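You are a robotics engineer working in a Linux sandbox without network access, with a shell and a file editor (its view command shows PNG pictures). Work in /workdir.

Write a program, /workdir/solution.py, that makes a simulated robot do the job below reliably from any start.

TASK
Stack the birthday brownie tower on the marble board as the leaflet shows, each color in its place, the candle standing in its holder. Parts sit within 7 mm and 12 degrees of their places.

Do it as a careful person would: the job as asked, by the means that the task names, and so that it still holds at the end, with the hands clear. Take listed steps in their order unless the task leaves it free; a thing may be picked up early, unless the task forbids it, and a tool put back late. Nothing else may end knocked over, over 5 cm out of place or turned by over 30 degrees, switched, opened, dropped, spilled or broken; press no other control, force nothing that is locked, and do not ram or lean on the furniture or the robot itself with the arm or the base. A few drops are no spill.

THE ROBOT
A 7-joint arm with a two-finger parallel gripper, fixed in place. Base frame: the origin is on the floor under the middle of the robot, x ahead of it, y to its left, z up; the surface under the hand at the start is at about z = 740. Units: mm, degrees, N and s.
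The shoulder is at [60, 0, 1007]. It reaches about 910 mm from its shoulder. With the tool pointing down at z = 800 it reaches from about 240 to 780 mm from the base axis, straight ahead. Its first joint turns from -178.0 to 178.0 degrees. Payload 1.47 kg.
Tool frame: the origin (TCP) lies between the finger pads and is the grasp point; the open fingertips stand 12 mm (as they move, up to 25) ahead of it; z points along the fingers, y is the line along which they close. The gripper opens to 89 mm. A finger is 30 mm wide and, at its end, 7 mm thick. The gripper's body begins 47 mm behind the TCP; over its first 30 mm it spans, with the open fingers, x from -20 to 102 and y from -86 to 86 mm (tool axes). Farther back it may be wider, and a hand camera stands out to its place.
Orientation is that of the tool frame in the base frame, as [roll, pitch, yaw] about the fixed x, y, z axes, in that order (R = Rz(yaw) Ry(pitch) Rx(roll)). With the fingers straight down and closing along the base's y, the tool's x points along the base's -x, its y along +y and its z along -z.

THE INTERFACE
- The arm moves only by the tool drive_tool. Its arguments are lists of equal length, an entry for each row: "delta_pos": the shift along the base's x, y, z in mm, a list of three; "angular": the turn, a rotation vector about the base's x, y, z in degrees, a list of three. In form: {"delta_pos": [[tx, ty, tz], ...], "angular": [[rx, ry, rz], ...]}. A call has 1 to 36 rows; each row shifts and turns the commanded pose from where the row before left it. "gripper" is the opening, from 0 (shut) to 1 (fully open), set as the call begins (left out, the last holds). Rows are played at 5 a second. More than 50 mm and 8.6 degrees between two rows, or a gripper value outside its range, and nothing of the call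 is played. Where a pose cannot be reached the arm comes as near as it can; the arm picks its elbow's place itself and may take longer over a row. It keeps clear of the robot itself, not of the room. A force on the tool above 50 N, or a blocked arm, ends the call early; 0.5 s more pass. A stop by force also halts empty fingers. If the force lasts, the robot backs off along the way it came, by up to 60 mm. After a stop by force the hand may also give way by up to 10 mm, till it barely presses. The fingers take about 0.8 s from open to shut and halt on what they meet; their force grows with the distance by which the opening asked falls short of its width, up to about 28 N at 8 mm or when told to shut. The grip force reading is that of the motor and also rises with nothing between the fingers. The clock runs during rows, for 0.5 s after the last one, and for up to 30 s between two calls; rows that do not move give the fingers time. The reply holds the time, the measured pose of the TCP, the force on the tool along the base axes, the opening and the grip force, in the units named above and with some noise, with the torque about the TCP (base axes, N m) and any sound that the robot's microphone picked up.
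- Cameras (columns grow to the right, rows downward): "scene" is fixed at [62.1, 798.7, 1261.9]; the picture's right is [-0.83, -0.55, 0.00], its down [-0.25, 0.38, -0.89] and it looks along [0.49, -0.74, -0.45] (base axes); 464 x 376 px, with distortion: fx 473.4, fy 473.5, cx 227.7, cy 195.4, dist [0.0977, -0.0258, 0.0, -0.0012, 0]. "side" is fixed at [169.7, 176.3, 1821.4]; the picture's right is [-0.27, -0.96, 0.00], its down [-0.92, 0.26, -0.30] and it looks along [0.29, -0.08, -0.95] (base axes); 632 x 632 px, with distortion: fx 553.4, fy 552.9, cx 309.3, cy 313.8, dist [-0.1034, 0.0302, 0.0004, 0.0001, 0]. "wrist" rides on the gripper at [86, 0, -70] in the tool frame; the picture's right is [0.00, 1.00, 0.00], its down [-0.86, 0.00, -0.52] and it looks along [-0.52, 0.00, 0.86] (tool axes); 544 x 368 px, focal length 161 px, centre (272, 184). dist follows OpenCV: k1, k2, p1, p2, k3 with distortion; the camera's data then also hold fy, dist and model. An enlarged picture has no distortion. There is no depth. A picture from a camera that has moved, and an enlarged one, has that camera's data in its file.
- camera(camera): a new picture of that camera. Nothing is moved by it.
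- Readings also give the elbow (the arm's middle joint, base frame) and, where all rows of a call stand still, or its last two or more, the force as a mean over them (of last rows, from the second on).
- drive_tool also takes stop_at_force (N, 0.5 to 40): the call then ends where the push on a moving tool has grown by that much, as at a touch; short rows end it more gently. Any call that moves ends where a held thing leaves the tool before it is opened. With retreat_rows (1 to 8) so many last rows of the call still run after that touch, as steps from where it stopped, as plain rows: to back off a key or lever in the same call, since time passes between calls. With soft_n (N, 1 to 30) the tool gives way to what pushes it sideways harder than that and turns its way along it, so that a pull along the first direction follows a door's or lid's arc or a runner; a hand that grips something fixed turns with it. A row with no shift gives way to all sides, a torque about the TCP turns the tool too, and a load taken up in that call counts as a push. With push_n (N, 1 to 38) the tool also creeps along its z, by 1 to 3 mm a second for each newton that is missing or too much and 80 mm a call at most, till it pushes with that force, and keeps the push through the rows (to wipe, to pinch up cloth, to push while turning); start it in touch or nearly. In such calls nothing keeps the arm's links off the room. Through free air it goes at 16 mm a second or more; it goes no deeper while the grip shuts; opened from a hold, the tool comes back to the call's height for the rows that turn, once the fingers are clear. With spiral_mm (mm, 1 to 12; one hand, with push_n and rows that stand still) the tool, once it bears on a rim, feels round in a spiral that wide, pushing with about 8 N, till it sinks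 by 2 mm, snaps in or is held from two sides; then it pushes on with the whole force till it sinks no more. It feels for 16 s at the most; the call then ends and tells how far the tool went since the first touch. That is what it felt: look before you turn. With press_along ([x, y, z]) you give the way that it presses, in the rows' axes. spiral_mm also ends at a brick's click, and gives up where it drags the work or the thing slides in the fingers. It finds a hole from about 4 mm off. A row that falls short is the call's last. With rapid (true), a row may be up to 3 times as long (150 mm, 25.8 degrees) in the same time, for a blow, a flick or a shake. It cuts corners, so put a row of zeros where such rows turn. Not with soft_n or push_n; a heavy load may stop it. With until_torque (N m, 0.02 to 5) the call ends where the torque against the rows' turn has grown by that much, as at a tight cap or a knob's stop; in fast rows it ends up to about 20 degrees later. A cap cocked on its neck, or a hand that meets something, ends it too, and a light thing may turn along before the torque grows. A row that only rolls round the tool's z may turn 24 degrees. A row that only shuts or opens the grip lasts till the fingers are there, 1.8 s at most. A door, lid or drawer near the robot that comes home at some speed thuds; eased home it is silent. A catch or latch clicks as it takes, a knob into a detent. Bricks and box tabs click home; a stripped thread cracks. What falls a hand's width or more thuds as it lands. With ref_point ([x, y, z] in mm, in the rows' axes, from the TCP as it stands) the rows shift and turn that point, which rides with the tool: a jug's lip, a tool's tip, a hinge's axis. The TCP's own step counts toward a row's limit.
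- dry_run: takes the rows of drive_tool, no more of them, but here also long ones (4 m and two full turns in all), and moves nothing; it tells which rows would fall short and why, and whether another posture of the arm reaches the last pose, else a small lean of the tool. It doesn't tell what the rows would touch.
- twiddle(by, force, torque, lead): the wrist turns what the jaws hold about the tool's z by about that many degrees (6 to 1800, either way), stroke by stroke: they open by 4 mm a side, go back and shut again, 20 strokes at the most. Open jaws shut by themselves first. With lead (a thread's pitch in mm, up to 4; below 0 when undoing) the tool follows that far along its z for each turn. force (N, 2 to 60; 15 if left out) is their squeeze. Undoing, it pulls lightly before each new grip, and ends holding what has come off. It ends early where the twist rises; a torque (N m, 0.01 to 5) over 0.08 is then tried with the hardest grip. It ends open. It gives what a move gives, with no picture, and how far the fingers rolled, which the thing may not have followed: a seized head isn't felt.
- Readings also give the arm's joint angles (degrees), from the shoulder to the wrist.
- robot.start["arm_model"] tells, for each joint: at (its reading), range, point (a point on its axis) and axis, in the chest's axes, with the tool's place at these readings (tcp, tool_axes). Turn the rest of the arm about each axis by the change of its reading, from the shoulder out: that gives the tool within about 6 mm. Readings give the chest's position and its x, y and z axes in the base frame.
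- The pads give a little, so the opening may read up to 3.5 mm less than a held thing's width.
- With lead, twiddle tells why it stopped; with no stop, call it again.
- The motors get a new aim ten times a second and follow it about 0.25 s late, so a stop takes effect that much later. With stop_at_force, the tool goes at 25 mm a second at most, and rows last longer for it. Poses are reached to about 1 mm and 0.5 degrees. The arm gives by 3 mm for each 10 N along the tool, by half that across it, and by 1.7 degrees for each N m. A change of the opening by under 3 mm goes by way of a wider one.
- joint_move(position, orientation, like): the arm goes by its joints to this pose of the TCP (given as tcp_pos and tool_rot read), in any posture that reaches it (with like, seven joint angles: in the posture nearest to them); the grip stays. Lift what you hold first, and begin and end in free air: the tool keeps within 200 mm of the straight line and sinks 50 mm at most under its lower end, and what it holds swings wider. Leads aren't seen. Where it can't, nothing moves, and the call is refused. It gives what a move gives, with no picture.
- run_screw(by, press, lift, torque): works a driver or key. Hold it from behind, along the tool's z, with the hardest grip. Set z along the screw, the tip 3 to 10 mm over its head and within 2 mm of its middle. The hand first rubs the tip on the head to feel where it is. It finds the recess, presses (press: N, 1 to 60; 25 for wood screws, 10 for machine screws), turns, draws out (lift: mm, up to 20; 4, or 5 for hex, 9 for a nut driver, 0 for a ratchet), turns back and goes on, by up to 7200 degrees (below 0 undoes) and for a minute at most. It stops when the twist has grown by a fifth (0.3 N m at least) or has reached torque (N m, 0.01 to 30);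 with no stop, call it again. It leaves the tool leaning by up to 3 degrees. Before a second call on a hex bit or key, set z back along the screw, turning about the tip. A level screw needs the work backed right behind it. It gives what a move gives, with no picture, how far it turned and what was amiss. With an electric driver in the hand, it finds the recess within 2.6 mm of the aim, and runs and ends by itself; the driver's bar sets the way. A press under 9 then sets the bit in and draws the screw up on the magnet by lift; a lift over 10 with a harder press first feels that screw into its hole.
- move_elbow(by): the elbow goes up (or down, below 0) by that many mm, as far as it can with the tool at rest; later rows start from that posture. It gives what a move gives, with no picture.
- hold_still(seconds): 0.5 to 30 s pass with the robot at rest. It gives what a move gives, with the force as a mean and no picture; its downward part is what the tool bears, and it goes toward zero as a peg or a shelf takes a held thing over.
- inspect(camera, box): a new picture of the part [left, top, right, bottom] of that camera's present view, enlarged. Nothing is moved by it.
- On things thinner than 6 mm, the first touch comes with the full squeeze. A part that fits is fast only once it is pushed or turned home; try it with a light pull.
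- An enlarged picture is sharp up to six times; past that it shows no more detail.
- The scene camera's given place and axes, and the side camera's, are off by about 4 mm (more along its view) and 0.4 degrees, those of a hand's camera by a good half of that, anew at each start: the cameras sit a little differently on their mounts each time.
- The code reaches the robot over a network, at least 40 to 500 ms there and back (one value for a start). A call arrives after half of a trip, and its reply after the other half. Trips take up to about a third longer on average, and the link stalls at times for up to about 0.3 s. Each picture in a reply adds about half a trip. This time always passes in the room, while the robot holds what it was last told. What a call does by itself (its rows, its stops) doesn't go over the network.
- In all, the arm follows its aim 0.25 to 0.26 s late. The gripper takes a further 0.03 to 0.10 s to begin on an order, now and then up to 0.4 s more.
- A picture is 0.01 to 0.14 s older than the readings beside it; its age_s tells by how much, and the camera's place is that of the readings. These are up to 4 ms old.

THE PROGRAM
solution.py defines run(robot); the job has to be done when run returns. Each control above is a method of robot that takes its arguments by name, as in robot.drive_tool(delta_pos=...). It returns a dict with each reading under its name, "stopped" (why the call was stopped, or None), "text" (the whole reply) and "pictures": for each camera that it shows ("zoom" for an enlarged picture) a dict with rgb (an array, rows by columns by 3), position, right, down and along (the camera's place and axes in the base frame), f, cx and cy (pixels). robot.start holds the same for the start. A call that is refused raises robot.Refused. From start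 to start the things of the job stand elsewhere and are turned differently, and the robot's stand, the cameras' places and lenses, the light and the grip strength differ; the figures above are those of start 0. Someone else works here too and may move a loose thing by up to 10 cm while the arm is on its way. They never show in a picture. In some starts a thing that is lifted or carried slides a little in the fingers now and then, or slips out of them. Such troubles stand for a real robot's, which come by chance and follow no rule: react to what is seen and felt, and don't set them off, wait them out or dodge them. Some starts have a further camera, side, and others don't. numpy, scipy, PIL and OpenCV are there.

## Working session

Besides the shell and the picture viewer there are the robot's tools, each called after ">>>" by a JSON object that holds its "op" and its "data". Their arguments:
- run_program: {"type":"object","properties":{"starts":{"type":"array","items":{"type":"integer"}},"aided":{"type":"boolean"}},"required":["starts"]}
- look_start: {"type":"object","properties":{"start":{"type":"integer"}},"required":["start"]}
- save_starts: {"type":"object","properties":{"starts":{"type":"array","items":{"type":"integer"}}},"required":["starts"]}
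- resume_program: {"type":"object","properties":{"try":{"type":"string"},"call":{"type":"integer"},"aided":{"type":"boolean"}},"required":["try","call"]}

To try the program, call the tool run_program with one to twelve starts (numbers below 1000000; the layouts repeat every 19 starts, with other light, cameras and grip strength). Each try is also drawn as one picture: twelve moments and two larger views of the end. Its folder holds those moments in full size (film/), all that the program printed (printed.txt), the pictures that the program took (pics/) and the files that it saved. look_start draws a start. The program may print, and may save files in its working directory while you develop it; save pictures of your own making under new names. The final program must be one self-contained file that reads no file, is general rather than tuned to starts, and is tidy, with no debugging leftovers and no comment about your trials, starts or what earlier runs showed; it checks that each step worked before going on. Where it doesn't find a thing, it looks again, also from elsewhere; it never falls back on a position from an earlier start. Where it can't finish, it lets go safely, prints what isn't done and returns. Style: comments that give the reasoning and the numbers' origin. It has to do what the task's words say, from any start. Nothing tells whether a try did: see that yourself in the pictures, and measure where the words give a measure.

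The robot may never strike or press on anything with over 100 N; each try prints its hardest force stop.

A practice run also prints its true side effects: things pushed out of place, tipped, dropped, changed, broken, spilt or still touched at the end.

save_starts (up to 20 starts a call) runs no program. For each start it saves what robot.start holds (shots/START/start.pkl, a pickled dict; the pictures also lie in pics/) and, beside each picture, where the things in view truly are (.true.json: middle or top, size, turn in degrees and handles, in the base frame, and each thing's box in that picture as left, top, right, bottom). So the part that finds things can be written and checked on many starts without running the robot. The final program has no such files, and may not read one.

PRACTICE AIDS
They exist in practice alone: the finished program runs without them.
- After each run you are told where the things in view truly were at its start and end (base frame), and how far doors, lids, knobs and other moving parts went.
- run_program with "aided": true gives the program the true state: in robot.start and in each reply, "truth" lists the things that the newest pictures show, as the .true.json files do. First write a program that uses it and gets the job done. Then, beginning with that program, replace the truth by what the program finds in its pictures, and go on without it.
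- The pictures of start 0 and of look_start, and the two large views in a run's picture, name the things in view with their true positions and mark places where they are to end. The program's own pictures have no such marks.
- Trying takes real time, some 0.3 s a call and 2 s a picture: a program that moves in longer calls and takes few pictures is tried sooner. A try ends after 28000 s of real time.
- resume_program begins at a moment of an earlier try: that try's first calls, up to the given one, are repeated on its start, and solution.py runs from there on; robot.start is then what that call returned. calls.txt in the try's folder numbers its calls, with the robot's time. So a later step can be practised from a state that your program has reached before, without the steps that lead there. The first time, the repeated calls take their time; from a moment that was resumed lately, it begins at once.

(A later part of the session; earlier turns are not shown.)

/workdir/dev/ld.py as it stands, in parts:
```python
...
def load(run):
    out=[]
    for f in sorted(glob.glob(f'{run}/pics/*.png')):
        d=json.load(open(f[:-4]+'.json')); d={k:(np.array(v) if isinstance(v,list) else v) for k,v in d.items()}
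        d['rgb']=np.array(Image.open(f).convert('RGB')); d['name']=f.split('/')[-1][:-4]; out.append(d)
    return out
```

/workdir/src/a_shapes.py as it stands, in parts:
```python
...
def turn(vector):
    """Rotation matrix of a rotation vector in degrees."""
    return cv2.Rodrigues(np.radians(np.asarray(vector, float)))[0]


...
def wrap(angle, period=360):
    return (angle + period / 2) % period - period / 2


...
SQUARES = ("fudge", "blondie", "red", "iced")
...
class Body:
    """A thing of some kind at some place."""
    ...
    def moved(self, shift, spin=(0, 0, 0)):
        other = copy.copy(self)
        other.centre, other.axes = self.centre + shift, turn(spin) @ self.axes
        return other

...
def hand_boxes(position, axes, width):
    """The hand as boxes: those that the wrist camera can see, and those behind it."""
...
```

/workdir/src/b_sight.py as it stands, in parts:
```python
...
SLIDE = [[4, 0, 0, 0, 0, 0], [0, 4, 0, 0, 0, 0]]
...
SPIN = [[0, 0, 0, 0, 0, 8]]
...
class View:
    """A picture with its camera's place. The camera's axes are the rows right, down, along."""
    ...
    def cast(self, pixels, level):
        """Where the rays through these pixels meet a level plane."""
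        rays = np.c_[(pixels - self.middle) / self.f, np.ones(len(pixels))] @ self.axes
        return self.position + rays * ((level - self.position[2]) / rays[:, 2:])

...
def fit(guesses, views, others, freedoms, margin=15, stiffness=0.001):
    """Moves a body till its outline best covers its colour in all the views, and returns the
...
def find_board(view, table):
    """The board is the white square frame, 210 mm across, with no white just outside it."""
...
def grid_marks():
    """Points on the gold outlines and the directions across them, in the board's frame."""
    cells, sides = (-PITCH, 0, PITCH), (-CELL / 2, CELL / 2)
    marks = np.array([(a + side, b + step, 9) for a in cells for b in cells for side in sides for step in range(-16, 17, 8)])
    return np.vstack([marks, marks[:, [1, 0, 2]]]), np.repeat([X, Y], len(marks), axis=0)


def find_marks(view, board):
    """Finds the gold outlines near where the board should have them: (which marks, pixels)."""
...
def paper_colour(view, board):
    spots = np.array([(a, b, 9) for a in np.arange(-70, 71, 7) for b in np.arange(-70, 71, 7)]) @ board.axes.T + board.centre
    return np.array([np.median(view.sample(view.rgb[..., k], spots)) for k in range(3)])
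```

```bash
                self.take_aim(batch[0][3], keep_line=touched)
                if touched:
                    return True
                raise Mishap(stopped)
        if rest >= 2:
            # Single readings scatter by 0.5 mm about the commanded pose; larger gaps are real.
            error = self.position - self.aim[:3]
            self.aim[:3] += error * (1.0 if np.linalg.norm(error) > 2 else 0.3)
            if np.linalg.norm(error) > 8:
                self.take_aim(self.aim[3])
                raise Mishap("the arm fell short of its goal")
        return False

    def take_aim(self, yaw, keep_line=False):
        """After a stop the commanded pose is known only from the readings."""
        if keep_line:
            self.aim[2] = self.position[2]
            return
        self.state = self.robot.hold_still(seconds=0.5)
        self.aim_axes = self.axes
        yaw += wrap(bearing(self.axes[:, 1]) + 90 - yaw)
        fingers = self.axes[:, 2]
        self.aim = np.r_[self.position, yaw, np.degrees(np.arctan2(fingers @ heading(yaw), -fingers[2]))]

    def grip(self, opening):
        self.move(rest=1, opening=opening)

    def look(self, point=None, radius=None, camera="wrist"):
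        """A new view, enlarged to show about this radius (mm) round the point."""
        def view_of(picture):
            if camera == "wrist":
                place = self.position + self.axes @ self.lens, self.sight @ self.axes.T
            else:
                place = picture["position"], self.camera_axes(picture)
            return View(picture, *place, self.white.get(camera), hand_boxes(self.position, self.axes, self.width)[0])

        if point is None:
            return view_of(self.robot.camera(camera=camera)["pictures"][camera])
        whole = view_of(self.robot.start["pictures"][camera])
        size = np.array(whole.rgb.shape[1::-1])
        half = size / 2 * np.clip(radius * whole.scale(point) / (size[1] / 2), 1 / 6, 1)    # sharp up to six times
        middle = np.clip(whole.project(point), half, size - half)
        box = [int(round(edge)) for edge in (*(middle - half), *(middle + half))]
        return view_of(self.robot.inspect(camera=camera, box=box)["pictures"]["zoom"])

    def facing(self, point, yaw, tilt, distance, ahead=8):
        """The pose that has the point at this distance from the camera, so many degrees
        above the picture's middle, where the fingers don't hide it."""
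        ray = self.sight[2] * np.cos(np.radians(ahead)) - self.sight[1] * np.sin(np.radians(ahead))
        return np.r_[point - attitude(yaw, tilt) @ (self.lens + ray * distance), yaw, tilt]


E
cat > src/d_job.py <<'E'
# ---------------------------------------------------------------- the job

class Job:
    DEEP, SHALLOW = 14.0, 6.5   # how far the fingers reach down a square; only their last 7.5 mm are thin
    CEILING = 1070.0

    def __init__(self, robot):
        self.arm = Arm(robot)
        self.table = 740.0      # as the robot's description gives it, till it is measured
        self.board = None
        self.things = []        # all that has been found, but for the load
        self.load = None        # what the hand holds, in the tool's frame
        self.vacant = []        # flat places from which a square was taken
        self.trued = [0] * len(PLAN)

    def others(self, *bodies):
        return [thing for thing in self.things if thing not in bodies]

    def all_of(self, kind):
        return [thing for thing in self.things if thing.kind == kind]

    def floor_at(self, point, body=None):
        """Level of the highest flat thing under this point."""
        return max([self.table] + [thing.top for thing in self.others(body)
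                                   if thing.lean < 10 and thing.kind != "candle" and thing.centre[2] < point[2]
                                   and all(abs((point - thing.centre) @ thing.axes)[:2] < thing.half[:2])])

    # ------------------------------------------------------------ getting about

    def carried(self, position, axes):
        """The load in the room, with the tool at that place."""
        return Body(self.load.kind, position + axes @ self.load.centre, axes @ self.load.axes)

    def clearance(self, pose, opening, ignore=None, with_load=False):
        axes = attitude(*pose[3:])
        ours = sum(hand_boxes(pose[:3], axes, opening), [])
        if with_load and self.load:
            ours.append(self.carried(pose[:3], axes).box)
        # The table counts as 4 mm lower, since the fingertips may go right down to it.
        table = (np.array([700, 0, self.table - 104]), np.eye(3), np.array([500, 900, 100]))
        return gap(ours, [table] + [thing.box for thing in self.others(ignore)])

    def route(self, pose, opening):
        """Up, across and down, no higher than it takes to pass everything by 9 mm."""
        start = self.arm.aim
        count = int(max(apart(start, pose) / 25, abs(pose - start)[3:].max() / 10)) + 2
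        for level in np.arange(max(start[2], pose[2]), self.CEILING + 60, 8):
            across = np.linspace(raised(start, level - start[2]), raised(pose, level - pose[2]), count)
            if all(self.clearance(point, opening, with_load=True) > 9 for point in across):
                return [across[0], across[-1], pose]
        return None

    def travel(self, pose, opening=None):
        way = self.route(pose, opening or self.arm.width)
        if way is None:
            raise Mishap("no clear way for the hand")
        self.arm.move(*way, opening=opening)

    def can_travel(self, pose, opening, *beyond):
        way = self.route(pose, opening)
        return way is not None and self.arm.can_reach(way + list(beyond))

    # ------------------------------------------------------------ finding things

    def overview(self, x, y, yaw=0):
        """A whole picture from 350 mm above this place; at a tilt of 31 the camera looks straight down."""
        self.travel(self.arm.facing(np.array([x, y, self.table]), yaw, 34, 350, ahead=-3), self.arm.OPEN if not self.load else None)
        return self.arm.look()

    def locate_board(self):
        """Finds the board afresh; what is built on it goes along."""
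        for x, y in ((560, 0), (520, 200), (520, -200)):
            view = self.overview(x, y)
            if view.white is None:
                # Till the paper is found, the brightest part of the picture stands for white.
                pixels = view.rgb.reshape(-1, 3)
                view.white = np.median(pixels[pixels[:, 2] > np.percentile(pixels[:, 2], 95)], axis=0)
            board = find_board(view, self.table)
            if board.match > 0.5:
                break
        else:
            raise Mishap("the board is not to be seen")
        if self.board is None:
            self.board = board
            self.things.append(board)
            self.arm.white["wrist"] = paper_colour(view, board)
            self.arm.white["scene"] = paper_colour(self.arm.look(board.centre, 150, "scene"), board)
        self.board.become(fit([board], [view], self.others(self.board), SLIDE + SPIN))

    def calibrate(self):
        """The wrist camera sits up to 4 mm and half a degree from its given place. Views of the
        empty board's outlines from five sides give its true place, and the board's with it."""
        arm, shots = self.arm, []
        for yaw, tilt in ((-80, 30), (-60, 0), (0, 10), (60, 0), (80, 30)):
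            self.travel(arm.facing(self.board.along(9), yaw, tilt, 240, ahead=12))
            view = arm.look(self.board.along(9), 115)
            shots.append((view, arm.position, arm.axes, *find_marks(view, self.board)))
        marks, across = grid_marks()

        def corrected(change):
            return arm.lens + change[:3], arm.sight @ turn(change[3:6]), self.board.moved(change[6:9], Z * change[9])

        def misses(change):
            lens, sight, board = corrected(change)
            errors = []
            for view, position, axes, found, pixels in shots:
                view.position, view.axes = position + axes @ lens, sight @ axes.T
                spots = (view.cast(pixels, board.top) - board.centre) @ board.axes
                errors.append(((spots - marks[found]) * across[found]).sum(axis=1))
            return np.concatenate(errors)

        if min(len(pixels) for *_, pixels in shots) < 60:
            raise Mishap("the board's outlines are not where the board was")
        best = least_squares(misses, np.zeros(10), loss="soft_l1", f_scale=0.2)
        if np.percentile(abs(best.fun), 85) > 0.5:
            raise Mishap("the views of the board disagree")
        arm.lens, arm.sight, board = corrected(best.x)
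        self.board.become(board)
        self.table = board.bottom

    def find_leaflet(self, views):
        """The leaflet is in the hand's way and has pictures of squares, so its place matters."""
        lean = turn(Y * LEAFLET_LEAN)
        guesses = [Body("leaflet", np.array([x, y, self.table]) + lean[:, 2] * 148.5, lean)
                   for y in (100, -100, 300) for x in (self.board.centre[0] + 160, self.board.centre[0] + 260)]
        return fit(guesses, views, [self.board], 4 * np.array(SLIDE) .tolist() if False else (np.array(SLIDE + SPIN) * [6, 6, 1, 1, 1, 1]), margin=250)

    def attitudes(self, kind, point, anyhow):
        """First guesses at how a thing of this kind stands there, or with anyhow, lies there."""
        if kind == "stand":
            return [Body(kind, [*point[:2], self.table + 11], turn(Z * yaw)) for yaw in range(0, 180, 30)]
        if kind in PINS:
            floor = self.floor_at(point + Z * 8)
            guesses = [Body(kind, [*point[:2], floor + (0 if kind == "holder" else 14)], floor=floor)]
            # A lying holder rests on its flange and one end.
            leans = {"holder": (55, 110), "candle": (90,)}[kind]
            poses = [turn(Z * yaw) @ turn(Y * lean) for lean in leans for yaw in range(0, 360, 45)]
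        else:
            guesses = [Body(kind, point, turn(Z * yaw)) for yaw in (0, 30, 60)]
            poses = [turn(Z * yaw) @ turn(Y * 90) for yaw in range(0, 360 if kind == "iced" else 180, 45)]
            poses += [turn(Z * yaw) @ turn(Y * 180) for yaw in (0, 45) if kind == "iced"]
        return guesses + [Body(kind, point, axes) for axes in poses if anyhow]

    def search(self, kind, views):
        """The best fit for one more thing of this kind, among the patches that nothing explains."""
        colours = {colour for colour, _ in KINDS[kind][1]}
        size = {"holder": 12, "candle": 3}.get(kind, 30)
        levels = self.table + (np.arange(4, 150, 8) if kind in PINS else np.arange(16, 110, 14))
        best = None
        for point in itertools.islice(peaks(views, colours, self.things, size, levels), 7 if kind == "stand" else 3):
            body = fit(self.attitudes(kind, point, False), views, self.things,
                       SLIDE + SPIN * (kind not in PINS) + RISE * (kind != "stand"), margin=40 if kind == "stand" else 20)
            if kind in PINS:
                # They are too small to judge from so high up, and nothing else has their colours.
                body.centre = body.centre if body.match > 0.6 else point
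                return body
            if best is None or body.match > best.match:
                best = body
            if body.match > 0.85:
                body.sure = True
                break
        return best if best and best.match > 0.4 else None

    def survey(self):
        """Looks over the whole table: keeps what is still in its place and searches for the rest."""
        side = 1 if self.arm.aim[1] > 0 else -1
        views = [self.overview(560, y * side) for y in (280, 0, -280)]
        if not self.board_stays(views):
            self.locate_board()
        for leaflet in self.all_of("leaflet"):
            self.things.remove(leaflet)
        self.things.append(self.find_leaflet(views))
        for thing in self.others(self.board, *self.all_of("leaflet")):
            if not (thing.sure and self.refit(thing, views, keep=True)):
                self.things.remove(thing)
        # Where something is missing, there are further views from the near and far sides.
        for places in ([], [(450, 250, 60), (450, -250, -60)], [(680, -250, 0), (680, 250, 0)]):
            views += [self.overview(*place) for place in places]
            for kind in self.missing():
                body = self.search(kind, views)
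                if body:
                    self.things.append(body)
            if not self.missing():
                break

    def missing(self):
        kit = ["stand"] + [kind for kind, *_ in PLAN] + list(PINS)
        for thing in self.things + [self.load] * bool(self.load):
            if thing.kind in kit:
                kit.remove(thing.kind)
        return kit

    def board_stays(self, views, *before):
        board = fit([self.board], views, self.others(self.board) + list(before), SLIDE + SPIN)
        return board.seen < 0.05 or (board.match > 0.75 and apart(board.centre, self.board.centre) < 3
                                     and abs(board.yaw - self.board.yaw) < 2)

    def refit(self, body, views, keep=False):
        """Whether the body is still about where it was; its place is then brought up to date.
        With keep, for views from afar, small changes are taken for noise."""
        found = fit([body], views, self.others(body), SLIDE + SPIN * (body.kind not in PINS))
        if found.seen < 0.15:
            return keep
        if found.match < (0.5 if body.kind in PINS else 0.75) or apart(found.centre, body.centre) > 12:
            return False
        if not keep or apart(found.centre, body.centre) > 2.5:
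            body.become(found)
        return True

    def examine(self, body):
        """Close views from three sides tell how a thing lies."""
        views = []
        outward = bearing(body.centre)
        for yaw, tilt in ((-50, 15), (0, 45), (50, 15), (0, 25), (-30, 35), (30, 35), (0, 60)):
            pose = self.arm.facing(body.centre, outward + yaw, tilt, 190)
            if len(views) < 3 and self.clearance(pose, self.arm.OPEN) > 9 and self.can_travel(pose, self.arm.OPEN):
                self.travel(pose, self.arm.OPEN)
                views.append(self.arm.look(body.centre, 60))
        if len(views) < 2:
            raise Mishap(f"no close view of the {body.kind}")
        self.things.remove(body)
        freedoms = SLIDE + RISE + TIP + SPIN
        found = fit(self.attitudes(body.kind, body.centre, False), views, self.things, freedoms, margin=25)
        if found.match < 0.85 or found.lean > 10:
            found = fit(self.attitudes(body.kind, body.centre, True), views, self.things, freedoms, margin=45)
        if found.match < 0.6:
            raise Mishap(f"the {body.kind} is not where it seemed to be")
        body.become(found)
        body.sure = True
        self.things.append(body)

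    # ------------------------------------------------------------ taking hold

    def grip_pose(self, point, depth, yaw, tilt, width):
        """The pose with the pads round this point and their lowest corner a depth below it.
        Tilted pads reach down with one corner, so the point is taken nearer that corner."""
        side = 1 if tilt >= 0 else -1
        corner = point - Z * depth - heading(yaw) * side * 15 * (1 - abs(tilt) / 45)
        return np.r_[corner - attitude(yaw, tilt) @ [-15 * side, 0, fingertip(width)], yaw, tilt]

    def grasps(self, body, depth):
        """Yields (cost, yaw, tilt, depth, opening) for the ways to take a body so that a turn about
        the line of closing will stand it upright."""
        pin, up = body.kind in PINS, body.axes[:, 2]
        if pin and body.lean < 15:
            yaws = range(-90, 91, 15)
        elif pin:
            yaws = [bearing(up), bearing(-up)]
        else:
            levelest = min(abs(body.axes[2, :2]))
            yaws = [bearing(np.cross(axis, Z) * sign) for axis in body.axes.T[:2] for sign in (1, -1)
                    if abs(axis[2]) < levelest + 0.15]
        for yaw in yaws:
            rise = np.degrees(np.arctan2(up @ heading(yaw), up[2]))
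            if body.kind == "iced":
                rise = rise if abs(rise) < 135 else wrap(rise - 90)     # upside down: onto its side first
            rises = [rise] if pin or body.kind == "iced" else [rise, wrap(rise + 180)]
            for rise, tilt in itertools.product(rises, (25, 35, 10, 0, -10, -20, -30) if pin else (0, 15, 30, -15, -30, 60)):
                if -35 <= tilt + rise <= (95 if pin else 65):
                    best = 25 if pin else 0
                    cost = (abs(tilt - best) + 2 * abs(tilt + rise - best) + abs(yaw - bearing(body.centre)) / 8
                            + abs(yaw - self.arm.aim[3]) / 20 + 30 * (abs(yaw) > 135))
                    if pin:
                        yield cost, yaw, tilt, depth, 30
                        yield cost + 15, yaw, tilt, depth, 20
                    else:
                        yield cost, yaw, tilt, depth, 58
                        yield cost + 8, yaw, tilt, depth, 52
                        yield cost + 60, yaw, tilt, self.SHALLOW, 50

    def grasp_pose(self, body, yaw, tilt, depth):
        if body.kind in PINS:
            # The holder is taken by its tube, just clear of the flange; the candle high enough
            # that the fingers will clear the holder.
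            point, width = (body.along(9.5), 13) if body.kind == "holder" else (body.along(6), 7)
            return self.grip_pose(point, min(depth, point[2] - self.floor_at(point, body) - 1) if body.lean > 15 else depth, yaw, tilt, width)
        return self.grip_pose(np.r_[body.centre[:2], body.top], depth + abs(tilt) / 4 + body.top - body.centre[2] - HIGH / 2, yaw, tilt, SIDE)

    def hover(self, body, pose):
        """The pose above a grasp at which the fingertips are well clear of the thing."""
        return raised(pose, body.top + 42 - pose[2])

    def fetch(self, body, depth):
        """Takes a thing in hand, looking at it once more just before."""
        arm = self.arm
        if not body.sure:
            self.examine(body)
        choices = []
        for cost, yaw, tilt, reach, opening in self.grasps(body, depth):
            room = self.clearance(self.grasp_pose(body, yaw, tilt, reach), opening, ignore=body)
            if room > 0.5:
                choices.append((cost + 6 * max(0, 6 - room), yaw, tilt, reach, opening))
        for _, yaw, tilt, depth, opening in sorted(choices)[:30]:
            pose = self.grasp_pose(body, yaw, tilt, depth)
            if self.can_travel(self.hover(body, pose), opening, pose):
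                break
        else:
            raise Mishap(f"no room or reach to take the {body.kind}")
        self.travel(self.hover(body, pose), opening)
        before = body.yaw
        if not self.refit(body, [arm.look(body.centre, 50)]):
            body.sure = False
            raise Mishap(f"the {body.kind} is no longer where it was")
        if body.kind in SQUARES and body.lean < 10:
            yaw += wrap(body.yaw - before)
        pose = self.grasp_pose(body, yaw, tilt, depth)
        arm.move(raised(pose, body.top + 34 - pose[2]), rest=1)
        if arm.move(raised(pose, 4), pose, step=[4, 2], feel=3):
            if arm.position[2] > pose[2] + 3:
                body.sure = False
                raise Mishap(f"the fingers met something on their way down to the {body.kind}")
            arm.move(raised(arm.aim, 1))
        # Asking for 6 mm less than a square's width holds it without crushing it.
        arm.grip(0 if body.kind in PINS else SIDE - 6)
        if not self.holds(body.kind):
            body.sure = False
            width = arm.width
            arm.grip(opening)
            raise Mishap(f"the fingers closed to {width:.0f} mm on the {body.kind}")
        self.things.remove(body)
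        self.load = Body(body.kind, arm.axes.T @ (body.centre - arm.position), arm.axes.T @ body.axes)
        # The pads centre the thing and turn it square to themselves.
        self.load.centre[1] = 0
        up = self.load.axes[:, 2] * [1, 0, 1]
        self.load.axes = turn(Y * np.degrees(np.arctan2(up[0], up[2])))
        if body.kind in SQUARES and body.lean < 5 and apart(body.centre, self.board.centre) > 180:
            self.vacant.append(body)

    def holds(self, kind):
        low, high = {"holder": (9, 24), "candle": (3.5, 9)}.get(kind, (38.5, 47))
        return low < self.arm.width < high

    def measure_load(self, views):
        """Brings the load's place in the hand up to date. Between the pads it can only shift
        along them, most readily downwards, and turn about the line of closing."""
        arm = self.arm
        if not self.holds(self.load.kind):
            raise Mishap(f"the {self.load.kind} is no longer in the hand")
        ahead, across = heading(arm.aim[3]), arm.axes[:, 1]
        freedoms = [np.r_[ahead * 2, 0, 0, 0], np.r_[Z * -4, 0, 0, 0], np.r_[0, 0, 0, across * 4]]
        found = fit([self.carried(arm.position, arm.axes)], views, self.things, freedoms, margin=25,
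                    stiffness=0.001 if len(views) > 1 else 0.004)
        if found.match > 0.5:
            self.load = Body(found.kind, arm.axes.T @ (found.centre - arm.position), arm.axes.T @ found.axes)
        return found

    def upright_tilt(self):
        """The tool's tilt at which the load stands upright; a square may rest on any face."""
        up = self.load.axes[:, 2]
        tilt = np.degrees(np.arctan2(up[0], -up[2]))
        if self.load.kind in PINS or (self.load.kind == "iced" and -40 < tilt < 70):
            return tilt
        flat = wrap(tilt, 180)
        return flat if -40 < flat < 70 and self.load.kind != "iced" else wrap(tilt, 90) % -90 + 90 * (wrap(tilt, 90) % -90 < -35)

    def holding_at(self, point, level, yaw, tilt):
        """The pose that puts the point at this level on the load's axis at that place."""
        return np.r_[point - attitude(yaw, tilt) @ self.load.along(level), yaw, tilt]

    def let_go(self, opening):
        """Opens, rises clear of the thing, and returns it as it now stands in the room."""
        arm = self.arm
        body = self.carried(arm.position, arm.axes)
        arm.grip(opening)
        self.load = None
        self.things.append(body)
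        arm.move(self.hover(body, arm.aim), step=15)
        return body

    # ------------------------------------------------------------ the squares

    def slot(self, index):
        kind, forward, left, layer = PLAN[index]
        return Body(kind, self.board.centre + self.board.axes @ [forward * PITCH, left * PITCH, 9 + HIGH * (layer + 0.5)],
                    self.board.axes)

    def occupant(self, slot):
        for thing in self.all_of(slot.kind):
            if thing.sure and thing.lean < 6 and apart(thing.centre, slot.centre) < 14 and abs(thing.top - slot.top) < 6:
                return thing
        return None

    @staticmethod
    def misfit(square, slot):
        """How far a square is off, as a share of the 7 mm and 12 degrees allowed."""
        return max(apart(square.centre, slot.centre) / 7, abs(wrap(square.yaw - slot.yaw, 90)) / 12)

    def placing(self, goal, height):
        """(yaw, centre) for setting the load down at the goal, or None. A finger's rib is 14 mm
        thick and the gaps are 15 mm, so between two neighbours the square is set down a little
        away from them; it is trued up afterwards, with the thin tips alone."""
        tilt, choices = self.upright_tilt(), []
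        for quarter, aside in itertools.product(range(-2, 3), (0, 5.5, -5.5)):
            yaw = wrap(goal.yaw, 90) + 90 * quarter
            centre = goal.centre + heading(yaw + 90) * aside
            pose = self.holding_at(centre, 0, yaw, tilt)
            room = self.clearance(pose, SIDE + 6)
            if room > 1 and abs(yaw) < 150:
                cost = 20 * abs(aside) + 5 * max(0, 12 - room) + abs(yaw - self.arm.aim[3]) / 10 + abs(yaw) * (0.05 + abs(tilt) / 50)
                choices.append((cost, yaw, centre, pose))
        for _, yaw, centre, pose in sorted(choices, key=lambda choice: choice[0]):
            if self.can_travel(raised(pose, height), SIDE, pose):
                return yaw, centre
        return None

    def lower(self, pose, slack):
        """Lowers the load till it rests, at 10 mm a second over the last stretch."""
        arm = self.arm
        arm.move(raised(pose, min(slack, arm.aim[2] - pose[2])), raised(pose, -8), step=[5, 2], feel=2.5, rest=0)
        if arm.position[2] > pose[2] + slack:
            arm.move(raised(arm.aim, 15))
            raise Mishap(f"the {self.load.kind} met something above its place")

    def set_down(self, goal, plan, height):
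        """Carries the square over its goal, checks it and the board there, and sets it down."""
        arm, (yaw, centre) = self.arm, plan
        tilt = self.upright_tilt()
        self.travel(raised(self.holding_at(centre, 0, yaw, tilt), height))
        if height > HIGH:
            view = arm.look(self.carried(arm.position, arm.axes).centre, 110)
            square = self.measure_load([view])
            if not self.board_stays([view], square):
                raise Mishap("the board is no longer where it was")
            arm.move(raised(self.holding_at(centre, 0, yaw, tilt), height - 5), rest=1)
        self.lower(self.holding_at(centre, 0, yaw, tilt), 11)
        square = self.let_go(SIDE + 6)
        if square.lean < 20:
            square.become(Body(square.kind, [*square.centre[:2], goal.centre[2]], turn(Z * yaw)))
            square.sure = self.refit(square, [arm.look(square.centre, 55)])
        if not square.sure:
            self.examine(square)

    def park(self):
        """Sets the load down on a place that a square has left free."""
        here = self.arm.position
        for spot in sorted(self.vacant, key=lambda spot: apart(spot.centre, here) + np.linalg.norm(spot.centre[:2])):
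            if gap([spot.box], [thing.box for thing in self.things]) < 15:
                continue
            height = abs(attitude(0, self.upright_tilt()) @ self.load.axes)[2] @ self.load.half
            goal = spot.moved(Z * (height - HIGH / 2))
            plan = self.placing(goal, 35)
            if plan:
                return self.set_down(goal, plan, 35)
        raise Mishap("no free place to set the load down")

    def fill(self, index):
        """Brings a square to this place of the plan, or trues up the one that is there."""
        slot = self.slot(index)
        square = self.occupant(slot)
        height = HIGH + 12
        if square:
            self.trued[index] += 1
            self.fetch(square, self.SHALLOW)
            height = 10
        elif not (self.load and self.load.kind == slot.kind):
            built = [self.occupant(self.slot(earlier)) for earlier in range(len(PLAN))]
            loose = [thing for thing in self.others(*built) if thing.kind in SQUARES]
            # A square that has come to lie on the board has to go first, whatever its colour.
            strays = [thing for thing in loose if gap([thing.box], [self.board.moved(Z * 30).box]) < -10 or thing.bottom > self.board.top + 10]
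            choices = strays or [thing for thing in loose if thing.kind == slot.kind]
            if not choices:
                raise Mishap(f"no {slot.kind} square is to be seen")
            self.fetch(min(choices, key=lambda thing: apart(thing.centre, slot.centre)), self.DEEP)
        slot = self.slot(index)
        plan = self.load.kind == slot.kind and abs(self.upright_tilt()) < 20 and self.placing(slot, height)
        if plan:
            self.set_down(slot, plan, height)
        else:
            self.park()

    def check_tower(self):
        """Looks straight down on the tower, since setting one square down may nudge another."""
        self.travel(self.arm.facing(self.board.along(9 + HIGH), 0, 22, 250), self.arm.OPEN)
        view = self.arm.look(self.board.along(9 + HIGH), 110)
        for square in filter(None, [self.occupant(self.slot(index)) for index in range(len(PLAN))]):
            if not self.refit(square, [view], keep=True):
                square.sure = False
                raise Mishap(f"a {square.kind} square of the tower is out of place")

    # ------------------------------------------------------------ holder and candle

    SINK = {"holder": 15.0, "candle": 12.0}     # the peg's length, and the depth of the holder's bore

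    def socket(self, kind):
        """What a pin goes into."""
        return self.all_of("iced" if kind == "holder" else "holder")[0]

    def planted(self, pin):
        socket = self.socket(pin.kind)
        seat = socket.along(socket.half[2] - self.SINK[pin.kind])
        foot = pin.along(-pin.half[2])
        return pin.sure and pin.lean < 10 and apart(foot, seat) < 4 and abs(foot[2] - seat[2]) < 4

    def plant(self, kind):
        """Sets the holder's peg in the iced square, or the candle in the holder."""
        arm, socket = self.arm, self.socket(kind)
        # With the line of closing towards the scene camera, that camera sees just those
        # shifts and turns that the pads leave free.
        yaw = wrap(bearing(socket.centre - arm.robot.start["pictures"]["scene"]["position"]) + 90, 180)
        hole = Body("hole", socket.along(socket.half[2]))
        if not self.load:
            self.travel(arm.facing(hole.centre, yaw, 25, 150, ahead=6), 60)
            view = arm.look(hole.centre, 25)
            hole = fit([hole], [view], [], SLIDE, margin=6)
            if hole.match < 0.6 or not self.refit(socket, [view]):
                socket.sure = False
                raise Mishap(f"the hole of the {socket.kind} is not where it was")
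            socket.centre[:2] += (hole.centre - socket.along(socket.half[2]))[:2]
            if not self.all_of(kind):
                raise Mishap(f"the {kind} is not to be seen")
            self.fetch(self.all_of(kind)[0], 6 if kind == "holder" else 8)
            # Out of its hole in the stand, straight up.
            arm.move(raised(arm.aim, 24), step=6, rest=0)
        foot = -self.load.half[2]
        self.travel(self.holding_at(hole.centre + Z * 14, foot, yaw, self.upright_tilt()))
        # After a miss, the aim is varied by less than the play between pin and hole.
        for nudge in [(0, 0), (0, 0), (0.7, 0), (-0.7, 0), (0, 0.7), (0, -0.7), (1, 1), (-1, -1), (1, -1), (-1, 1)]:
            mouth = hole.centre + [*nudge, 0]
            for _ in range(4):
                pin = self.measure_load(self.views_of_pin(socket))
                if pin.match < 0.5:
                    raise Mishap(f"the {kind} can't be made out in the hand")
                if apart(pin.along(foot), mouth) < 1.5 and pin.lean < 2.5 and pin.along(foot)[2] < mouth[2] + 10:
                    break
                arm.move(self.holding_at(mouth + Z * 7, foot, yaw, self.upright_tilt()), step=10)
            self.line_up(mouth + Z * 3, foot)
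            arm.move(raised(arm.aim, -3 - self.SINK[kind] - 3), step=1, feel=3, rest=0)
            sunk = mouth[2] - self.carried(arm.position, arm.axes).along(foot)[2]
            if sunk > self.SINK[kind] - 4:
                pin = self.let_go(arm.width + 10)
                self.examine(pin)
                return
            arm.move(raised(arm.aim, sunk + 7), step=5)
        raise Mishap(f"the {kind} does not go into the {socket.kind}")

    def views_of_pin(self, socket):
        """The load from above and from the side. The scene camera's place is known only to a
        few mm, so its view is shifted till it shows the socket where the wrist camera found it."""
        arm = self.arm
        pin = self.carried(arm.position, arm.axes)
        views = [arm.look(pin.centre, 35)]
        side = arm.look((pin.centre + socket.centre) / 2, 65, "scene")
        shifts = [np.r_[axis * 4, 0, 0, 0] for axis in side.axes[:2]]
        guesses = [socket.moved(side.axes[:2].T @ shift) for shift in ((0, 0), (10, 10), (10, -10), (-10, 10), (-10, -10))]
        for guess in guesses:
            guess.floor, guess.centre = -np.inf, guess.centre
        found = fit(guesses, [side], self.others(socket), shifts, margin=30)
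        if found.match > 0.5:
            side.position = side.position - (found.centre - socket.centre)
            views.append(side)
        return views

    def line_up(self, point, level):
        """Brings the load's end over a point. The arm heeds no change under 1 mm, so each
        correction goes by way of a pose 3 mm higher."""
        arm = self.arm
        for _ in range(4):
            error = point - self.carried(arm.position, arm.axes).along(level)
            if np.hypot(*error[:2]) < 0.3 and abs(error[2]) < 1.5:
                return
            pose = arm.aim + np.r_[error, 0, 0]
            arm.move(raised(pose, 3), pose, step=3)

    # ------------------------------------------------------------ the whole

    def undone(self):
        """What is not yet as the leaflet shows it, in the leaflet's order: (name, step)."""
        steps = []
        for index, (kind, forward, left, layer) in enumerate(PLAN):
            slot = self.slot(index)
            square = self.occupant(slot)
            covered = any(thing.bottom > slot.top - 6 and apart(thing.centre, slot.centre) < 50
                          for thing in self.things if thing.kind in SQUARES + PINS)
            # A third of what is allowed leaves room for the error of the measurement.
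            limit = 0.85 if covered or self.trued[index] >= 3 else 0.35
            if not square or self.misfit(square, slot) > limit:
                steps.append((f"{kind} square at ({forward}, {left}) of layer {layer + 1}", layer, lambda index=index: self.fill(index)))
        for kind in PINS:
            if steps or not any(self.planted(pin) for pin in self.all_of(kind)):
                steps.append((kind, 3, lambda kind=kind: self.plant(kind)))
        return steps

    def recover(self):
        """After a mishap: finds out whether the load is still held, rises, and looks again."""
        arm = self.arm
        arm.move()
        if self.load and not self.holds(self.load.kind):
            self.load = None
        arm.move(raised(arm.aim, 40), step=20)

    def work(self):
        self.arm.unfold()
        calibrated = surveyed = False
        checked = 0     # so many layers have been looked over since they were finished
        mishaps = 0
        for _ in range(70):
            try:
                if not calibrated:
                    self.locate_board()
                    self.calibrate()
                    calibrated = True
                if not surveyed:
                    self.survey()
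                    surveyed = True
                steps = self.undone()
                stage = steps[0][1] if steps else 4
                if stage > checked and not self.load:
                    self.check_tower()
                    checked = stage
                elif steps:
                    checked = min(checked, stage)
                    steps[0][2]()
                else:
                    return
            except Mishap as mishap:
                print("Looking again:", mishap)
                mishaps += 1
                if mishaps > 12:
                    return
                self.recover()
                surveyed = False


def run(robot):
    job = Job(robot)
    job.work()
    job.travel(job.arm.HOME)
    left = [name for name, *_ in job.undone()]
    print("Not done: " + "; ".join(left) if left else "The tower stands, with holder and candle.")
E
cat src/a_shapes.py src/b_sight.py src/c_arm.py src/d_job.py > dev/prog.py; python3 -c "import sys; sys.path.insert(0,'dev'); import prog"; wc dev/prog.py
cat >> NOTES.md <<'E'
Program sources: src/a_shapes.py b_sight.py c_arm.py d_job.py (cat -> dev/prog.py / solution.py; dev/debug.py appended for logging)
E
```

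```text
 1177  7289 59310 dev/prog.py
```

```bash
cd /workdir; cat > dev/build.sh <<'E'
#!/bin/bash
cd /workdir; cat src/a_shapes.py src/b_sight.py src/c_arm.py src/d_job.py > dev/prog.py
if [ "$1" = final ]; then cp dev/prog.py solution.py; else cat dev/prog.py dev/debug.py $1 > solution.py; fi
python3 -m py_compile solution.py
E
chmod +x dev/build.sh
cat > dev/off1.py <<'E'
import sys,pickle,time,numpy as np
sys.path.insert(0,'/workdir/dev')
from prog import *
np.set_printoptions(suppress=True,precision=2,linewidth=200)
NAME={'fudge brownie':'fudge','blondie':'blondie','red velvet square':'red','iced square':'iced','marble board':'board','candle holder':'holder'}
def bodies(truth): return [Body(NAME[t['name']],t['centre'],turn(Z*t['yaw'])) for t in truth if t['name'] in NAME]
LENS=np.array([85.63,0,-70.15]); SIGHT=Rotation.from_matrix([[0,1,0],[-.8558,0,-.5173],[-.5173,0,.8558]]).as_matrix()
def tool(l): return np.array(l['st']['tcp_pos']),Rotation.from_euler('xyz',l['st']['tool_rot'],degrees=True).as_matrix()
def view(l,lens,sight,white):
    p,R=tool(l); return View(l['pic'],p+R@lens,sight@R.T,white,hand_boxes(p,R,l['st']['gripper_width'])[0])
def calib(L):
    v=view(L[0],LENS,SIGHT,None); px=v.rgb.reshape(-1,3); v.white=np.median(px[px[:,2]>np.percentile(px[:,2],95)],axis=0)
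    b=find_board(v,740); w=paper_colour(v,b); print('board',b.centre,round(b.yaw,1),round(b.match,2),v.white,w,[(t['centre'],t['yaw']) for t in L[0]['truth'] if 'board' in t['name']])
    shots=[(view(l,LENS,SIGHT,w),*tool(l)) for l in L if l['tag']=='cal']
    if not shots: return LENS,SIGHT,w,b
    shots=[(*s,*find_marks(s[0],b)) for s in shots]; marks,across=grid_marks()
    def cor(c): return LENS+c[:3],SIGHT@turn(c[3:6]),b.moved(c[6:9],Z*c[9])
    def misses(c):
        lens,sight,board=cor(c); e=[]
        for v,p,R,found,px in shots:
            v.position,v.axes=p+R@lens,sight@R.T
            e.append((((v.cast(px,board.top)-board.centre)@board.axes-marks[found])*across[found]).sum(1))
        return np.concatenate(e)
    r=least_squares(misses,np.zeros(10),loss='soft_l1',f_scale=.2); lens,sight,board=cor(r.x)
    print('cal',[len(s[-1]) for s in shots],r.x,np.percentile(abs(r.fun),[50,85,99]),board.centre,board.yaw)
    return lens,sight,w,board
if __name__=='__main__':
  for run in ('007_start9','007_start6','007_start4'):
    L=pickle.load(open(f'/workdir/runs/{run}/log.pkl','rb')); lens,sight,w,board=calib(L); rng=np.random.default_rng(0)
    for tag in('hover','placed'):
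        out=[]; t0=time.time()
        for l in L:
            if l['tag']!=tag: continue
            v=view(l,lens,sight,w); B=bodies(l['truth']); p=tool(l)[0]
            S=[b for b in B if b.kind in SQUARES]; b=min(S,key=lambda b:np.linalg.norm(b.centre-p+[0,0,60]))
            g=b.moved([*rng.normal(0,3,2),0],Z*rng.normal(0,5)); f=fit([g],[v],[o for o in B if o is not b],SLIDE+SPIN)
            out.append([*(f.centre-b.centre)[:2],wrap(f.yaw-b.yaw,90),f.match,f.seen])
        out=np.array(out); print(tag,round((time.time()-t0)/len(out),2),'s'); print(out.T)
E
dev/build.sh final; python3 dev/off1.py
```

```text
board [596.85  13.55 749.  ] -2.4 0.99 [251.03 241.58 225.77] [248.39 238.82 220.84] [([598.0, 14.0, 749.0], -93.0)]
cal [164, 158, 156, 158, 163] [ 3.05  1.67 -2.62 -0.11  0.18 -0.27  1.18 -0.17  0.8  -0.29] [0.1  0.21 0.37] [598.03  13.38 749.8 ] -2.6881085877892317
hover 0.02 s
[[-0.64  0.1   0.28 -0.14  2.09  0.95  0.83 -0.54  0.79  0.55 -0.36 -0.27 -0.01  0.54]
 [ 0.3  -0.6  -0.52  1.35 -2.54  0.15  0.35  0.56  0.44 -0.15  0.83 -0.19  1.42  0.43]
 [-0.03  1.3   0.65  0.07  0.31 -0.98  0.44 -0.19  0.68  0.53 -0.97 -0.36  0.88  0.55]
 [ 0.98  0.9   0.97  0.98  0.99  0.91  0.99  0.99  0.99  0.99  0.95  0.98  0.95  0.92]
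 [ 0.97  0.88  0.97  0.93  0.92  0.94  0.94  0.96  0.96  0.96  0.96  0.95  0.96  0.97]]
placed 0.01 s
[[ 0.51  0.24  0.1   0.09  0.65 -0.83 -0.33  0.27  0.87 -0.39  0.62 -0.29 -0.62  0.34]
 [-0.04 -0.32 -0.01  0.79 -0.43 -1.23 -0.4   0.81 -0.19 -0.45  0.65  0.03  0.78  0.2 ]
 [ 1.2   0.6   0.74 -0.06 -0.31  0.25  1.29  0.96 -0.17 -1.17 -2.32  0.77  0.13  1.22]
 [ 0.98  0.97  0.96  0.96  0.97  0.97  0.97  0.98  0.98  0.96  0.96  0.96  0.97  0.17]
 [ 0.99  0.96  0.94  0.96  0.96  0.99  0.96  0.94  0.89  0.58  0.5   0.61  1.01  0.05]]
board [583.66  -1.13 749.  ] -9.8 1.0 [205.1  198.62 182.28] [201.95 195.05 176.36] [([582.0, 0.0, 749.0], -100.0)]
cal [180, 143, 148, 149, 179] [-0.48 -0.91 -1.41  0.15  0.08 -0.07 -1.72  0.98 -0.23 -0.03] [0.09 0.17 0.31] [581.94  -0.14 748.77] -9.855533590037444
hover 0.01 s
[[ 0.28 -0.08 -0.31  0.17  1.63  0.46 -0.42  0.02 -0.16  0.66 -0.27  0.73 -0.3  -0.38]
 [ 0.25  0.53  0.53 -0.89 -1.53 -0.24 -0.07  0.72 -0.32  0.65  1.07 -0.01  0.38 -0.46]
 [-0.06  0.98  0.24  0.18  0.28 -0.03 -1.33 -0.09 -0.07  0.62 -0.45 -0.7   0.89 -0.44]
 [ 0.99  0.98  0.99  0.96  0.97  0.99  0.91  0.98  0.99  0.98  0.93  0.99  0.93  0.92]
 [ 0.95  0.98  0.95  0.93  0.91  0.95  0.9   0.97  0.95  0.95  0.96  0.92  0.97  0.95]]
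placed 0.01 s
[[ 0.32  1.16 -0.53  0.35 -0.19  0.06 -1.13 -0.18  0.85  0.18  0.06  0.19  0.01]
 [ 0.28 -0.37  0.34  0.58 -1.29  0.86 -0.32 -0.79  0.66 -0.48  0.22  0.22 -0.43]
 [ 1.8   0.03  1.3   0.62  0.43  0.42  1.32 -0.4  -0.4   0.47  1.96  0.79  0.57]
 [ 0.97  0.96  0.94  0.95  0.94  0.96  0.96  0.95  0.95  0.97  0.96  0.96  0.13]
 [ 0.99  0.96  0.93  0.96  0.96  0.92  0.97  0.96  1.01  0.97  0.59  0.95  0.04]]
board [610.22   7.02 749.  ] -5.5 1.0 [224.41 222.09 210.67] [222.61 219.63 206.4 ] [([607.0, 6.0, 749.0], -95.0)]
cal [59, 117, 115, 106, 52] [-3.04  1.41  1.68 -0.02  0.03 -0.   -3.24 -0.95 -0.21  0.06] [0.06 0.14 0.26] [606.97   6.07 748.79] -5.453831056387885
hover 0.01 s
[[ 0.41 -0.43 -0.03  0.5   0.18  0.16 -0.45  0.52  0.28 -0.13 -0.47 -0.57 -0.62 -0.38]
 [ 0.36 -0.81  0.11  0.73 -1.95  0.73  0.72 -0.22  0.63  0.15  0.74 -0.46  0.7  -0.38]
 [ 0.38 -0.3   0.29 -0.09  1.2   0.53 -1.37  0.01  0.8   0.34 -0.63 -0.36  0.81  0.3 ]
 [ 0.99  0.89  0.98  0.98  0.98  0.99  0.91  0.99  0.99  0.99  0.93  0.99  0.92  0.92]
 [ 0.96  0.85  0.95  0.92  0.92  0.97  0.89  0.95  0.95  0.95  0.97  0.94  0.96  0.94]]
placed 0.01 s
[[ 0.41  1.32 -0.5   0.05  1.08 -0.29  0.18  0.92  0.67 -0.06  1.51 -0.87 -0.09  0.45]
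 [ 0.52  0.18  0.54 -0.03 -0.16  1.29 -0.64 -0.09 -0.69 -1.24 -1.92 -0.15  0.29 -0.38]
 [ 1.44  0.31  1.01  0.76 -0.52  0.95  1.14  0.82 -0.   -0.96 -2.5   1.01  0.82  0.88]
 [ 0.95  0.96  0.94  0.95  0.95  0.97  0.95  0.97  0.94  0.95  0.94  0.96  0.95  0.15]
 [ 0.98  0.95  0.93  0.97  0.96  0.97  0.98  0.93  0.91  0.56  0.49  0.66  1.01  0.04]]
```

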